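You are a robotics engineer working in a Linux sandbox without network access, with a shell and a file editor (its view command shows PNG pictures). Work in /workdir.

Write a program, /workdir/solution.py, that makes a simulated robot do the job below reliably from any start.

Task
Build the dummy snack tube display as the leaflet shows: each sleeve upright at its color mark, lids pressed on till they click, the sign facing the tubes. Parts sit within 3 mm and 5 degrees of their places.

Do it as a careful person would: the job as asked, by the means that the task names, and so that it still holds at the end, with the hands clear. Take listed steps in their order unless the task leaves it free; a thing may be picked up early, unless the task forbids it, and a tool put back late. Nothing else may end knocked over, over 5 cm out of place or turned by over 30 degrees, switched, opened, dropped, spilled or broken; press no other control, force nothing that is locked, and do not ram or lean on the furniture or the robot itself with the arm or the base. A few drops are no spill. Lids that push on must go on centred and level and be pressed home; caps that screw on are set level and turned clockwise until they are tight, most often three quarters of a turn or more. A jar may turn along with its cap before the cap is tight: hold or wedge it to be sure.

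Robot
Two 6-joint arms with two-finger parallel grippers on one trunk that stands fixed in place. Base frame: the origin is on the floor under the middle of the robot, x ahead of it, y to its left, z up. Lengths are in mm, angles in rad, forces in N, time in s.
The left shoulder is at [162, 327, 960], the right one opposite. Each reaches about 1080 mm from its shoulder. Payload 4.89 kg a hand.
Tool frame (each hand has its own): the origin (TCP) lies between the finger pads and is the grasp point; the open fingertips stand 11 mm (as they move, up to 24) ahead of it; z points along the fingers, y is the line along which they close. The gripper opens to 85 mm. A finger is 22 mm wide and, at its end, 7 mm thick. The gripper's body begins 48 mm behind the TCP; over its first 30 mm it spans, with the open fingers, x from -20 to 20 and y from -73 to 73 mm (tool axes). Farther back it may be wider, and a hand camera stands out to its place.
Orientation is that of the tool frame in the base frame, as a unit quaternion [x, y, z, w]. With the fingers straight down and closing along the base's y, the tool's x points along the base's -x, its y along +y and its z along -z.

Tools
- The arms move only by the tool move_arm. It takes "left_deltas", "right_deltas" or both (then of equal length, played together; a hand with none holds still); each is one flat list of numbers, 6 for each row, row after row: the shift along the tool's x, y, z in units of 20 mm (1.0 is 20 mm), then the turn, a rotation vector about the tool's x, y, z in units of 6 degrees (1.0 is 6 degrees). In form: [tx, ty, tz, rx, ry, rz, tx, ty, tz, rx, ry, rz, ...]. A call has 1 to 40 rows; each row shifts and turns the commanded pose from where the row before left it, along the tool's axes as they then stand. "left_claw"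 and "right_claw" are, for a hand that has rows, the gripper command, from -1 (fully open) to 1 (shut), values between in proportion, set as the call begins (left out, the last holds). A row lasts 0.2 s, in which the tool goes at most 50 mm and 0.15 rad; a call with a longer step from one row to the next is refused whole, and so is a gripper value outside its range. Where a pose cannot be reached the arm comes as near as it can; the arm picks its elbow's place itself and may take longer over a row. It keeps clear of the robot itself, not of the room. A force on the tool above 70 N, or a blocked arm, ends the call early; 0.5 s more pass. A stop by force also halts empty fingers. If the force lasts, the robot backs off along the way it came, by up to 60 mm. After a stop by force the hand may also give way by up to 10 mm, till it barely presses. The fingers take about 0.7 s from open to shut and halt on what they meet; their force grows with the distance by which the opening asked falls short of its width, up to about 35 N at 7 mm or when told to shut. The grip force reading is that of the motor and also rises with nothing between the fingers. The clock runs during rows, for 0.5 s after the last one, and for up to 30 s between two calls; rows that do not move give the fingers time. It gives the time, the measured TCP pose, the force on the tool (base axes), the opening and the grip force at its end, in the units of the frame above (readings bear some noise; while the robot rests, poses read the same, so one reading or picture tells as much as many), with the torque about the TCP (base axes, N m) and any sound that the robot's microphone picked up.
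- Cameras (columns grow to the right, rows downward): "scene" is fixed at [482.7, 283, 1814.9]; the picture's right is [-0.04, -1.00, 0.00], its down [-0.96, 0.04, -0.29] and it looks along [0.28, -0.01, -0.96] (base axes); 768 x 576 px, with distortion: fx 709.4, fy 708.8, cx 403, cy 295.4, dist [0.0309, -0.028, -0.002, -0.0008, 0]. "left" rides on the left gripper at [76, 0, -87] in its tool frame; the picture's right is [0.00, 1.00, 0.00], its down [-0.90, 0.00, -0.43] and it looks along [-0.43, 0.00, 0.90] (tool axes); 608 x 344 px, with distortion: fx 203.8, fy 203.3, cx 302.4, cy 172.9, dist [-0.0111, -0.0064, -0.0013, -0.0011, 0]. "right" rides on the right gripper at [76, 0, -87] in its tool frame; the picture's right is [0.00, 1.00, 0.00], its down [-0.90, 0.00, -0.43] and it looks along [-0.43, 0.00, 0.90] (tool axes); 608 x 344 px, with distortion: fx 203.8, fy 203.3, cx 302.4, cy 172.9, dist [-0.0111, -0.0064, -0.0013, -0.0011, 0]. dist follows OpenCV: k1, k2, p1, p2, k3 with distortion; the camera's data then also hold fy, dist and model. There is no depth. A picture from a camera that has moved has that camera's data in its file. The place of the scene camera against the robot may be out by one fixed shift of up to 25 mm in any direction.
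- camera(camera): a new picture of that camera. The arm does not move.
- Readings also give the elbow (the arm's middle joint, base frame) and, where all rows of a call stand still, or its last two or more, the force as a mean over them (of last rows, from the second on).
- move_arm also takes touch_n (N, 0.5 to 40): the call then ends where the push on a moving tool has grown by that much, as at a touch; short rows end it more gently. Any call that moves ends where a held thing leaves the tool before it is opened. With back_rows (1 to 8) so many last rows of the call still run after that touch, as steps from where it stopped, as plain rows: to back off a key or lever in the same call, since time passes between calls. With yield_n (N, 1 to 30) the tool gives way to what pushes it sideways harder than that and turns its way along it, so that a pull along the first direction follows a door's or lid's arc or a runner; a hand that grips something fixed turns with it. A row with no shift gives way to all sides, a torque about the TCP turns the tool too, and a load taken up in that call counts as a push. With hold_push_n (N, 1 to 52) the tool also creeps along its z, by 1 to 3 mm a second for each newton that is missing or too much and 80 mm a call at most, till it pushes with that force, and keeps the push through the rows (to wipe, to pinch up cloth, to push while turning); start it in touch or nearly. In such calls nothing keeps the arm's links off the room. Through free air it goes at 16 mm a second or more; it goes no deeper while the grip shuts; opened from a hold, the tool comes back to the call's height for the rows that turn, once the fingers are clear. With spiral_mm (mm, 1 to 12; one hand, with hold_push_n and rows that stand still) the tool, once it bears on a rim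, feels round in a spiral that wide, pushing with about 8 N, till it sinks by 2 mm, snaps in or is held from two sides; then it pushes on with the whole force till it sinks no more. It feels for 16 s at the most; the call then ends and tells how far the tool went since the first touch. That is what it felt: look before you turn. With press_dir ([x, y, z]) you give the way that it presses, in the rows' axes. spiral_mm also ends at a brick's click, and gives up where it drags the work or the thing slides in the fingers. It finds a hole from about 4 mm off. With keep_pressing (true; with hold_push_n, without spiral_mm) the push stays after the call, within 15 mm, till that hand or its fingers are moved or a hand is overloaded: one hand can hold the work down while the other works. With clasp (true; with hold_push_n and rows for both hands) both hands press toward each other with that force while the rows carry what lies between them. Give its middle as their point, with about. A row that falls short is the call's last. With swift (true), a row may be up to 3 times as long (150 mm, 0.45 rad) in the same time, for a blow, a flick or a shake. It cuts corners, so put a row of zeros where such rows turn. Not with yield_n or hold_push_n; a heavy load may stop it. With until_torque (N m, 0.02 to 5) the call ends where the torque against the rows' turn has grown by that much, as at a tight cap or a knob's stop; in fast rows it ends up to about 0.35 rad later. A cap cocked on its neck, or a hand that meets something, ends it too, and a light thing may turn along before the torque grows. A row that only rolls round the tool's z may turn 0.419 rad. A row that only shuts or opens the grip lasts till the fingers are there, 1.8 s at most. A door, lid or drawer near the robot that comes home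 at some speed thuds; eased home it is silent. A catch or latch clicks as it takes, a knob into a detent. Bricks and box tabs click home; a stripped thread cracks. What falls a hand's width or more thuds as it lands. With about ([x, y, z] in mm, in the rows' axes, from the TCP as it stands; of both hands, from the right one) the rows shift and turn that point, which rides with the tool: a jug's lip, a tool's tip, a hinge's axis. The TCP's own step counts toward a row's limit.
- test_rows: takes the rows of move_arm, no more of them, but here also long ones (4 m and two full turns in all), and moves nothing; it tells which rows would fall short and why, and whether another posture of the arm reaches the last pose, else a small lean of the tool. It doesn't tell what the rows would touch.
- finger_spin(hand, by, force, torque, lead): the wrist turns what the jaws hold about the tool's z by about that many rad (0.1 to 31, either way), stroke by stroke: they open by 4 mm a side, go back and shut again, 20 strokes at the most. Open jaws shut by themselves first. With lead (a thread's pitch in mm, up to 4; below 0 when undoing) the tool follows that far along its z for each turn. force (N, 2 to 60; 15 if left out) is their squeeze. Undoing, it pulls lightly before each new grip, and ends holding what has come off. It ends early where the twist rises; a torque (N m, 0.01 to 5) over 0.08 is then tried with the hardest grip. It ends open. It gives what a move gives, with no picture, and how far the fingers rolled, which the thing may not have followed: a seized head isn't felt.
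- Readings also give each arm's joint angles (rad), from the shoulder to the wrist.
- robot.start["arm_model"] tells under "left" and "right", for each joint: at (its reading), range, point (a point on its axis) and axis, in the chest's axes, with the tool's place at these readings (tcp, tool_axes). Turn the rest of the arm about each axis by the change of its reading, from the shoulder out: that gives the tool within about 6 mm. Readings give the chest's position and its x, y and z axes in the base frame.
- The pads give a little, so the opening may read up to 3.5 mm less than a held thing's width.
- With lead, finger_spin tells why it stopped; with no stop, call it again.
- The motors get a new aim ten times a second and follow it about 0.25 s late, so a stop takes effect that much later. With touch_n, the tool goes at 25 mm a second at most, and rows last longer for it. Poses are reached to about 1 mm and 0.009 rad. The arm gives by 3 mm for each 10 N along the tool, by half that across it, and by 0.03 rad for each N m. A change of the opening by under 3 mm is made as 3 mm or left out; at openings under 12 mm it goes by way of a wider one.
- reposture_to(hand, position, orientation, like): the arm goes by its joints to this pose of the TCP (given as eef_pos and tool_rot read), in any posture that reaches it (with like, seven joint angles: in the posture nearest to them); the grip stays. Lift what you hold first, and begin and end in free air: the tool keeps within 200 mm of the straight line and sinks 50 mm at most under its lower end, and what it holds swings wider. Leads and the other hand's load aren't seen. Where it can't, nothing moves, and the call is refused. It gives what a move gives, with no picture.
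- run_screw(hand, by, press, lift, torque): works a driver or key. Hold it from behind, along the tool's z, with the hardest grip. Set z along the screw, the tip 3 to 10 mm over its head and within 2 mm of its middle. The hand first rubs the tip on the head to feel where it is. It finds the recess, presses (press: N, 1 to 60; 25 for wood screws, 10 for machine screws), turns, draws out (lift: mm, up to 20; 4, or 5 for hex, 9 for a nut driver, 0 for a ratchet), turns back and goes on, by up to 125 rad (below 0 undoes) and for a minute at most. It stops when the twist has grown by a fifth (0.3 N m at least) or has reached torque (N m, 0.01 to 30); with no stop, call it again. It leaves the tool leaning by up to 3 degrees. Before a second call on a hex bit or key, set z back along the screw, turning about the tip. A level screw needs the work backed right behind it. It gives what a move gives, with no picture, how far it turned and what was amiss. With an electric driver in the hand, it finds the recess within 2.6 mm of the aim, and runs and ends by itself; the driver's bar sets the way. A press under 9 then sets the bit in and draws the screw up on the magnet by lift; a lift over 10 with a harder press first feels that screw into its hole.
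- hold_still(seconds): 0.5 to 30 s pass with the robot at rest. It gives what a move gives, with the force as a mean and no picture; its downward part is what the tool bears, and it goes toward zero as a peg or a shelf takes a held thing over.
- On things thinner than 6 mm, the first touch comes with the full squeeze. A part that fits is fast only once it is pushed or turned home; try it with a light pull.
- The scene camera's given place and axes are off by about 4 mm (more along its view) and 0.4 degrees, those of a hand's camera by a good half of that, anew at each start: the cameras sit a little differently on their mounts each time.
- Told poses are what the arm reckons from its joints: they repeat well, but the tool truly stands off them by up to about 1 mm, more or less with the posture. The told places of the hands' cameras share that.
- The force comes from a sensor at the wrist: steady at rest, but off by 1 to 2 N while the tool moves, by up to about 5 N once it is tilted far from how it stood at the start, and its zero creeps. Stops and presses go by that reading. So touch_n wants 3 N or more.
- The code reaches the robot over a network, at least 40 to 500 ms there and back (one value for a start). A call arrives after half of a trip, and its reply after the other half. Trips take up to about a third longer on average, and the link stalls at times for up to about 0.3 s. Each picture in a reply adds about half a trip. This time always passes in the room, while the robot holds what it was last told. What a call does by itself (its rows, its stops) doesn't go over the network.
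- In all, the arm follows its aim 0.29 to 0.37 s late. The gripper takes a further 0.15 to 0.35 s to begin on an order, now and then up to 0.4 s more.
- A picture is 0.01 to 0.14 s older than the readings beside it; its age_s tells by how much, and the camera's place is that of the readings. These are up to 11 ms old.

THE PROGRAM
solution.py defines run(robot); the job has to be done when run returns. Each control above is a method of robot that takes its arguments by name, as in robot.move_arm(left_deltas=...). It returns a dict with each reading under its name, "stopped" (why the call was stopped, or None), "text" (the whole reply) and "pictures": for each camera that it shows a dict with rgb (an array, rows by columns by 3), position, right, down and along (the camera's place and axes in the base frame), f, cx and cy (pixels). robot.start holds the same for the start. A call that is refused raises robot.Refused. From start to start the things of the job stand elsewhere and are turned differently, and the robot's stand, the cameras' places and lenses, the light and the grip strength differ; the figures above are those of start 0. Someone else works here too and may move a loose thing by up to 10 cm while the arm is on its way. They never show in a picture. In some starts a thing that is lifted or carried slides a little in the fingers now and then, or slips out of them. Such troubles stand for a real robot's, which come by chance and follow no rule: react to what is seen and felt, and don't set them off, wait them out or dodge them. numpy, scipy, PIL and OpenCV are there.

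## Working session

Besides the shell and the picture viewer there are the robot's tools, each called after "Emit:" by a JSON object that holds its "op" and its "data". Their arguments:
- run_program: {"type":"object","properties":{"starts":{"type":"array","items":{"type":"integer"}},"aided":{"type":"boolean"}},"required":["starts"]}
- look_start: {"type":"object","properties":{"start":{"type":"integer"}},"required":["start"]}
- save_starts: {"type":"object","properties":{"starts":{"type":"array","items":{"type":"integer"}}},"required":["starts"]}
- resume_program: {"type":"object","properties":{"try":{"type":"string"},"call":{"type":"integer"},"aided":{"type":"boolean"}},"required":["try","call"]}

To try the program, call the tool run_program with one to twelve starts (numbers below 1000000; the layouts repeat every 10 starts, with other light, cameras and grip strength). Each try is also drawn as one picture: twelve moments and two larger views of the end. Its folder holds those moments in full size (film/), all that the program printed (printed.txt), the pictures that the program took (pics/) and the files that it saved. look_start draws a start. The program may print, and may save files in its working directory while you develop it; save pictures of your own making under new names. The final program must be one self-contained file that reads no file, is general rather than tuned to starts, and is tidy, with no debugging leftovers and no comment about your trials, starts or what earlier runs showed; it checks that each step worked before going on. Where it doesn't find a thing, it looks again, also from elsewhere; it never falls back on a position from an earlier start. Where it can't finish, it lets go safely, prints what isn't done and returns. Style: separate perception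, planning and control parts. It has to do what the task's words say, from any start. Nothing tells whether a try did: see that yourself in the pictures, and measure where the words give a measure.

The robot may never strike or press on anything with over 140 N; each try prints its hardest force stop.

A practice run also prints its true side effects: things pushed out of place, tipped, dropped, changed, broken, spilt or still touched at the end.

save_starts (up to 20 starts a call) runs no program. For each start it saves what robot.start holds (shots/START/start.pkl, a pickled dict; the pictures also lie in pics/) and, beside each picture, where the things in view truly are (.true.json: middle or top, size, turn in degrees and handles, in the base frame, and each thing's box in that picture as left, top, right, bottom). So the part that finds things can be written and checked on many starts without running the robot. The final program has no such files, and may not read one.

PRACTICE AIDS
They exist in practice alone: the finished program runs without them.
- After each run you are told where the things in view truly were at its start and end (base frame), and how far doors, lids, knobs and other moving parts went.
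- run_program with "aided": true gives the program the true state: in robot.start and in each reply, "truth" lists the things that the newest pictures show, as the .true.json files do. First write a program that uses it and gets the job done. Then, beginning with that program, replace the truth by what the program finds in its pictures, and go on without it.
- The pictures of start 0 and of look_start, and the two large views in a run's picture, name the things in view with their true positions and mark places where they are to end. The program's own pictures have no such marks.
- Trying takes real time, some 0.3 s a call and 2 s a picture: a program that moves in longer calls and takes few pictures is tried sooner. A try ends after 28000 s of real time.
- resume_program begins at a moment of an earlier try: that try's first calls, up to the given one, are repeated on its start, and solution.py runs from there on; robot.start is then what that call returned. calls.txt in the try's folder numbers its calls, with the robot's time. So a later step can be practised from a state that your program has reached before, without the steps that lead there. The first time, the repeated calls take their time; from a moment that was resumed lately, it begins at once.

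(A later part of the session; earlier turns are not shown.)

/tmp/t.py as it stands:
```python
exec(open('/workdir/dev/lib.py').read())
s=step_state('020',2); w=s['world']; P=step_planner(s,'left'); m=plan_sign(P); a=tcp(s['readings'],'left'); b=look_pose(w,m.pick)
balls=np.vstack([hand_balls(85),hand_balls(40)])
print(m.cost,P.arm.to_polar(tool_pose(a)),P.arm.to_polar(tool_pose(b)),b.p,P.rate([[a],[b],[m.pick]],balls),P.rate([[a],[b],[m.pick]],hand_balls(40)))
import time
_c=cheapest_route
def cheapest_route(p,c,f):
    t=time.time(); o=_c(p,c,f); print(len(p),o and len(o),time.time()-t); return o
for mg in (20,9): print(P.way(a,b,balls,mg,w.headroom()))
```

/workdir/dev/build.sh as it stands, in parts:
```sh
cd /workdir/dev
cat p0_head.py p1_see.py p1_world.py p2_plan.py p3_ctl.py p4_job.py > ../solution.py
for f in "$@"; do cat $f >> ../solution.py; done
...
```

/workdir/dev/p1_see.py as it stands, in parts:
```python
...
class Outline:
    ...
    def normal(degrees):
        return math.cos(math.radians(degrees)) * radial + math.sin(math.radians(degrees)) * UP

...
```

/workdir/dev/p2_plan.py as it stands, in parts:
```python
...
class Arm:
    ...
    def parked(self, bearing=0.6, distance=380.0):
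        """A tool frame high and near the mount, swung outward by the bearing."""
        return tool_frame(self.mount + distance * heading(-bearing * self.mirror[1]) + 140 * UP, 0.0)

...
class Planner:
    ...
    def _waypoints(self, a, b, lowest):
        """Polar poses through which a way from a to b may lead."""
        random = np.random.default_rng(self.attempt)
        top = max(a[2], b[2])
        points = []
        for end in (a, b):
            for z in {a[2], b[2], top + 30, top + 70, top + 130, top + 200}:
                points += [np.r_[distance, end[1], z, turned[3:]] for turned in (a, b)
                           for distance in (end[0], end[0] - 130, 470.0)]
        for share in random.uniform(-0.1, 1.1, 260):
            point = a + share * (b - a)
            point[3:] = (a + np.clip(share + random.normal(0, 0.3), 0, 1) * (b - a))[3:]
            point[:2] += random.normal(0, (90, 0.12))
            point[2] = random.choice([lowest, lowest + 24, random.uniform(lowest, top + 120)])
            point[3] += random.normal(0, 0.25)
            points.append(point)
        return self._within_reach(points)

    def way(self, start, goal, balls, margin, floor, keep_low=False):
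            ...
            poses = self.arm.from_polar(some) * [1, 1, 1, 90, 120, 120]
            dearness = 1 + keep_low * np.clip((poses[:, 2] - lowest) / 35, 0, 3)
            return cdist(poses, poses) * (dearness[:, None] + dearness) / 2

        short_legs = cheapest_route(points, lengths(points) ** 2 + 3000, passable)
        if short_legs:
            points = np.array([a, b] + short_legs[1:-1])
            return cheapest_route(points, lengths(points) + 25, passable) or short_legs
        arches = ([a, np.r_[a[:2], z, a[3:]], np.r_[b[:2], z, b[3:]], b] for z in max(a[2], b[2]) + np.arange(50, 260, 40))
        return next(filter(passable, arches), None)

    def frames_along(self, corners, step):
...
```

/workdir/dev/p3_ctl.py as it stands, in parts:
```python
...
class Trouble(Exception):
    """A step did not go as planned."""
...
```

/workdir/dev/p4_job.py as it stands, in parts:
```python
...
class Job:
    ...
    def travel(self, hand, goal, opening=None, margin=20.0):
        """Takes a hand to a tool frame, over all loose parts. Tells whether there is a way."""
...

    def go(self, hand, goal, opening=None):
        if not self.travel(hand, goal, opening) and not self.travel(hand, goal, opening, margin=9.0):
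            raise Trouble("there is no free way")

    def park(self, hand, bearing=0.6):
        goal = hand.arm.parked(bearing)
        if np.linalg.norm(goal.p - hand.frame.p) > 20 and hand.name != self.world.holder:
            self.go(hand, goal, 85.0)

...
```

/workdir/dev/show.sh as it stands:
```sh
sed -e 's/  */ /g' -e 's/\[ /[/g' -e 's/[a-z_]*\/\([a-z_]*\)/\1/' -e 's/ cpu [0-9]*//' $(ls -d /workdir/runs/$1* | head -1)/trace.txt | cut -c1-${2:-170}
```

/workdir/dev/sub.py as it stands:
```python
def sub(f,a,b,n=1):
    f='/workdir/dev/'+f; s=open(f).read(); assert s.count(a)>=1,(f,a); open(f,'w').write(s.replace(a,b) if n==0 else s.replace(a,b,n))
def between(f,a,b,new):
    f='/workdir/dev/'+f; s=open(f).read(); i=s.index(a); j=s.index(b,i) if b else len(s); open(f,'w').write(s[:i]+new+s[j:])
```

```bash
cd /workdir/dev && python3 - <<'EOF'
from sub import *
sub('p2_plan.py','''        arches = ([a, np.r_[a[:2], z, a[3:]], np.r_[b[:2], z, b[3:]], b] for z in max(a[2], b[2]) + np.arange(50, 260, 40))
        return next(filter(passable, arches), None)
''','''        return next(filter(passable, arches(a, b)), None)
''')
sub('p2_plan.py','''def cheapest_route(''','''def arches(a, b):
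    """Ways between two polar poses that go up, across and down; the later ones turn the hand near the mount."""
    for distance, z in itertools.product((None, 520.0, 400.0), max(a[2], b[2]) + np.arange(50, 260, 40)):
        rise, fall = ([end, np.r_[end[:2], z, end[3:]]] + [np.r_[distance, end[1], z, end[3], 0, 0]] * bool(distance)
                      for end in (a, b))
        yield rise + fall[::-1]


def cheapest_route(''')
sub('p2_plan.py','''            point[3] += random.normal(0, 0.25)
''','''            point[3] += random.normal(0, 0.25)
            point[4] *= random.choice([1.0, 1.0, 0.5, 0.0])
''')
between('p4_job.py','    def go(','    def park(','''    def go(self, hand, goal, opening=None):
        """The same, if need be more closely past things, or by way of the hand's parking place."""
        if not (self.travel(hand, goal, opening) or self.travel(hand, goal, opening, 9.0)
                or self.travel(hand, hand.arm.parked(), None, 9.0) and self.travel(hand, goal, opening, 9.0)):
            raise Trouble("there is no free way")

''')
EOF
python3 /tmp/t.py | cut -c1-400; sh show.sh 018_start25 170 | sed -n '/step 2 /,/step 9 /p' | grep -v '^ #' | head -70
```

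```text
25.436766039204922 [611.67  -0.68 955.8   -3.3   -1.     0.01] [685.78  -0.45 968.86   1.74  -0.87  -0.  ] [678.62 123.31 968.86] (array([43.46, 48.1 , 52.7 ]), array([45.  , 20.97, 16.07])) (array([43.46, 48.1 , 52.7 ]), array([45.  , 20.97, 16.07]))
173 9 0.05197906494140625
9 6 0.19373345375061035
[array([611.67,  -0.68, 955.8 ,  -3.3 ,  -1.  ,   0.01]), array([516.56,  -0.63, 892.24,  -1.65,  -0.47,   0.01]), array([512.43,  -0.57, 868.24,  -1.28,  -0.47,   0.  ]), array([542.76,  -0.5 , 868.24,  -0.18,  -0.46,   0.  ]), array([631.91,  -0.4 , 988.58,   0.8 ,  -0.89,  -0.  ]), array([685.78,  -0.45, 968.86,   1.74,  -0.87,  -0.  ])]
190 10 0.04326963424682617
10 5 0.24250030517578125
[array([611.67,  -0.68, 955.8 ,  -3.3 ,  -1.  ,   0.01]), array([512.43,  -0.57, 868.24,  -1.28,  -0.47,   0.  ]), array([542.76,  -0.5 , 868.24,  -0.18,  -0.46,   0.  ]), array([651.62,  -0.38, 975.58,   1.17,  -0.88,  -0.  ]), array([685.78,  -0.45, 968.86,   1.74,  -0.87,  -0.  ])]
--- step 2 call 25: getting clear
 . 70.9 get_clear l n3 open=60 p[799.2 137.5 776.9] e[0. 0. 0.1] r[-2 1 1] F[-0.8 0.3 0.7] w60.3 
 . 73.0 get_clear l n6 p[799.4 137.5 836.8] e[0.2 -0. 0. ] r[-2 1 1] F[-0.2 0.1 0. ] w60.3 
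--- step 3 call 27: examining a weight
 . 75.3 look_at l n7 p[748.5 155.2 921.3] e[0.3 0.1 -0.4] r[0 1 1] F[-0.5 0.2 -0.1] w60.3 
 . 80.3 look_at l n18 p[798.3 82.1 922.3] e[-0.8 -0.2 0.6] r[-1 -2 -2] F[0.7 0.2 -0.1] w60.3 
 . 88.3 look_at l n33 p[834.7 177.7 921.7] e[0.7 -0.4 -0. ] r[2 3 -3] F[-0.7 0.8 -0.3] w60.3 
 locate True n3 weight [775.4 188.8 755.2] tilt 0 err[-0.6 -1.2 1.2] tilt 0 (13s)
--- step 4 call 33: adding a weight
== left weight [775.4 188.8 755.2] lean [103.9 -0. ] to [830.8 338.2 811. ] [100. -0.] cost 23
 . 109.6 take l n35 open=46 p[775.3 189.3 868.4] e[-0.1 0.5 -0.3] r[-1 0 -5] F[0.4 0.2 -0.1] w46.2 
 . 115.1 take l n7 touch=8 p[775.4 189.3 776.7] e[0.3 0.3 -0.3] r[-1 -2 -4] F[0.3 0. 0.5] w46.2 
 measure weight [774.6 188.7 755.2] True e0.6 err[-1.4 -1.3 1.2] tilt 0
 . 117.7 take l n3 open=0 p[775.6 188.8 776.9] e[0.1 0. 0.2] r[-1 -4 -4] F[0. -0.1 0.2] w21.8 
 measure weight [775.5 189. 755.2] True e0.6 err[-0.5 -1. 1.2] tilt 0
 . 119.7 carry l n3 p[775.4 189.2 796.8] e[-0.2 0.3 0. ] r[-2 1 -3] F[0.3 0.1 -2.1] w21.8 
 . 122.8 carry l n11 p[830.7 338.8 811.4] e[-0.1 0.6 0.5] r[0 4 3] F[0.2 0.4 -2.3] w21.8 
 measure_held True same err[-0.6 -1.4 0.8] tilt 0
 measure_stand True [823.2 326.5 740.7] 148.15 err[-0.8 -0.5 1.2] tilt 0
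 . 125.1 line_up l n4 p[830.8 337.6 802.7] e[-0. -0.6 -0.6] r[1 2 1] F[-0.1 0.2 -1.2] w21.8 
 measure_held True SLID [1.1 -0. 1.5] 11.2 err[0.5 -5.1 -0.8] tilt 0
 measure_stand True [823.3 326.4 740.6] 148.12 err[-0.7 -0.6 1.1] tilt 0
 . 128.7 line_up l n7 p[830.1 346.3 809.7] e[0.8 -0.1 0.8] r[0 2 -3] F[0.1 -0.1 -2.5] w21.8 
 TILTED ballast weight [831. 344. 788.] 11
 measure_held True SLID [-1.1 -0. -1.5] 11.9 err[-0.5 -1.3 0.3] tilt 11
 measure_stand True [823.1 326.3 740.7] 148.12 err[-0.9 -0.7 1.2] tilt 0
 . 132.6 line_up l n8 p[830.2 337.7 808.2] e[-0.4 0. -0.2] r[4 -2 4] F[0.2 -0.1 -1.6] w21.8 
 measure_held True same err[-0.4 -1.2 0.5] tilt 1
 measure_stand True [823.4 326.6 740.8] 148.14 err[-0.6 -0.4 1.3] tilt 0
 . 134.5 line_up l n3 p[830.8 338.6 803.2] e[0.1 0.7 -0.3] r[2 -1 1] F[0.4 0.3 -1.7] w21.8 
 measure_held True SLID [2.9 0.1 -0.4] 10.3 err[0.8 -6.7 0.7] tilt 1
 measure_stand True [823.5 326.5 740.6] 148.14 err[-0.5 -0.5 1.1] tilt 0
 . 137.7 line_up l n7 p[829.4 346.8 807.7] e[0. -0.2 0.8] r[-3 -1 -3] F[0. 0.3 -2.7] w21.8 
 . 139.3 insert l n7 touch=5 p[829.8 346.5 803.6] e[0.4 -0.5 15.1] r[-3 -1 -3] F[-0.1 0.7 -2.2] w21.8 TOUCH 
 . 140.9 insert l n3 p[829.8 346.4 801.8] e[0. -0.1 -0.5] r[-3 -1 -3] F[0.1 0.3 -1.7] w21.8 
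 measure_held True SLID [-1.4 0.2 3.2] 15.3 err[0.3 -9.1 -1.9] tilt 6
!! adding a weight: the weight has turned in the fingers
--- step 5 call 54: getting clear
--- step 6 call 54: putting a weight aside
 . 143.8 carry l n3 p[828.9 346.2 822.9] e[-0.6 -0.2 0.6] r[-3 0 0] F[-0.6 0.4 -2.1] w21.8 
 . 147.3 carry l n13 p[769.8 193.7 786.3] e[-0.5 -0.1 -0.2] r[0 -1 2] F[-1.1 0.5 -2. ] w21.8 
 . 148.7 set_down l n5 touch=4 p[770. 193.3 783.6] e[-0.3 -0.5 9.8] r[-2 0 2] F[-0.7 1.1 -1.4] w21.8 TOUCH 
 . 150.4 release l n3 open=34 p[770. 193.3 783.7] e[0. 0. 0.1] r[0 -1 2] F[-1.2 1. 0.3] w34.0 
 . 152.7 release l n7 p[764.8 218.5 838.2] e[-0.2 0.4 0.2] r[-2 0 2] F[-0.9 -0.1 0.1] w34.0 
--- step 7 call 59: examining a weight
 . 157.8 look_at l n21 p[721.9 194.9 921.7] e[-0.4 0.4 -0. ] r[0 1 2] F[0. 0. 0.3] w34.0 
 . 162.8 look_at l n18 p[773.3 121.7 921.2] e[0.1 -0.2 -0.5] r[2 0 -4] F[0.8 -0.2 0. ] w34.0 
 . 170.7 look_at l n33 p[808. 218. 922.6] e[-0.1 0.4 0.9] r[1 1 -2] F[-1. 0.6 0.1] w34.0 
 locate True n3 weight [772. 187.6 755.2] tilt 0 err[-1. -1.4 1.2] tilt 0 (10s)
--- step 8 call 65: adding a weight
== left weight [772. 187.6 755.2] lean [56.9 -0. ] to [830.9 338.4 810.8] [70. -0.] cost 25
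 . 188.2 take l n29 open=46 p[772.6 187.1 868.1] e[0.6 -0.6 -0.6] r[5 3 -2] F[-0.3 0.1 0.5] w45.9 
 . 193.5 take l n7 touch=8 p[772.2 187.4 777.4] e[0.1 0. 0.4] r[3 2 -2] F[0. -0.1 0.6] w45.9 
 measure weight [771.8 187.9 755.2] True e0.6 err[-1.2 -1.1 1.2] tilt 0
 . 195.9 take l n3 open=0 p[772.1 187.5 777.5] e[0. 0.1 0.1] r[2 2 -2] F[-0.5 -0.1 0.3] w21.5 
 measure weight [772. 187.7 755.2] True e0.6 err[-1. -1.3 1.2] tilt 0
 . 198.0 carry l n3 p[771.5 187.3 797.6] e[-0.4 -0.1 0.1] r[3 2 -2] F[-0.2 -0.4 -2.2] w21.5 
 . 201.4 carry l n12 p[830.9 338.6 811.4] e[0.1 0.2 0.6] r[6 -4 -4] F[0.4 -0.3 -1.9] w21.5 
 measure_held True same err[-0.5 -1. 1.4] tilt 0
 measure_stand True [823.4 326.6 740.9] 148.12 err[-0.6 -0.4 1.4] tilt 0
 . 203.5 line_up l n4 p[830.2 337.6 804.3] e[-0.3 -0.6 0.1] r[4 -4 -6] F[-0.2 -0.4 -1.9] w21.5 
 measure_held True same err[-0.5 -1.1 0.8] tilt 0
 measure_stand True [823.4 326.6 740.7] 148.12 err[-0.6 -0.4 1.2] tilt 0
 . 206.0 insert l n5 touch=5 p[830.6 337.5 795.8] e[0.1 -0.7 4.3] r[4 -3 0] F[0.6 -0.1 -1.4] w21.5 TOUCH 
 . 207.7 release l n3 open=34 p[830.6 337.5 796. ] e[0. 0. 0.2] r[4 -3 0] F[0.4 -0.3 0.6] w34.0 
 . 210.0 release l n7 p[830.3 337.7 856.1] e[-0.2 0.3 0.3] r[4 -3 0] F[-0.2 -0.7 -0.3] w34.0 
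 measure_stand True [823.5 326.7 740.6] 148.12 err[-0.5 -0.3 1.1] tilt 0
 measure_placed True [-0.3 -13.7 18.1] err[0.1 -0.9 1.2] tilt 0
--- step 9 call 80: adding a weight
```

```bash
cd /workdir && wc -l dev/*.py && cat dev/build.sh && ls runs | tail -20
```

```text
   125 dev/dbg.py
    59 dev/e1.py
   154 dev/e2.py
   168 dev/e3.py
    79 dev/lib.py
    41 dev/lib0.py
    16 dev/logs.py
    28 dev/m1.py
    16 dev/mont.py
   242 dev/p0_head.py
   468 dev/p1_see.py
   449 dev/p1_world.py
   651 dev/p2_plan.py
   139 dev/p3_ctl.py
   576 dev/p4_job.py
     5 dev/resume.py
     4 dev/sub.py
    14 dev/t2.py
    17 dev/t_cal.py
     6 dev/t_cal2.py
    38 dev/t_dims.py
    23 dev/t_find.py
    27 dev/t_hand.py
    29 dev/t_held.py
    24 dev/t_kin.py
    32 dev/t_pdims.py
    34 dev/t_plan.py
  3464 total
cd /workdir/dev
cat p0_head.py p1_see.py p1_world.py p2_plan.py p3_ctl.py p4_job.py > ../solution.py
for f in "$@"; do cat $f >> ../solution.py; done
python3 -c "import ast;ast.parse(open('/workdir/solution.py').read())" && (python3 -m pyflakes ../solution.py 2>/dev/null | head)
011_start20
011_start21
012_start20
012_start21
013_start20
013_start21
014_start20
015_start21
016_start21
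017_start22
017_start23
017_start25
017_start26
017_start27
017_start28
017_start29
018_start24
018_start25
019_start24
020_start24
```

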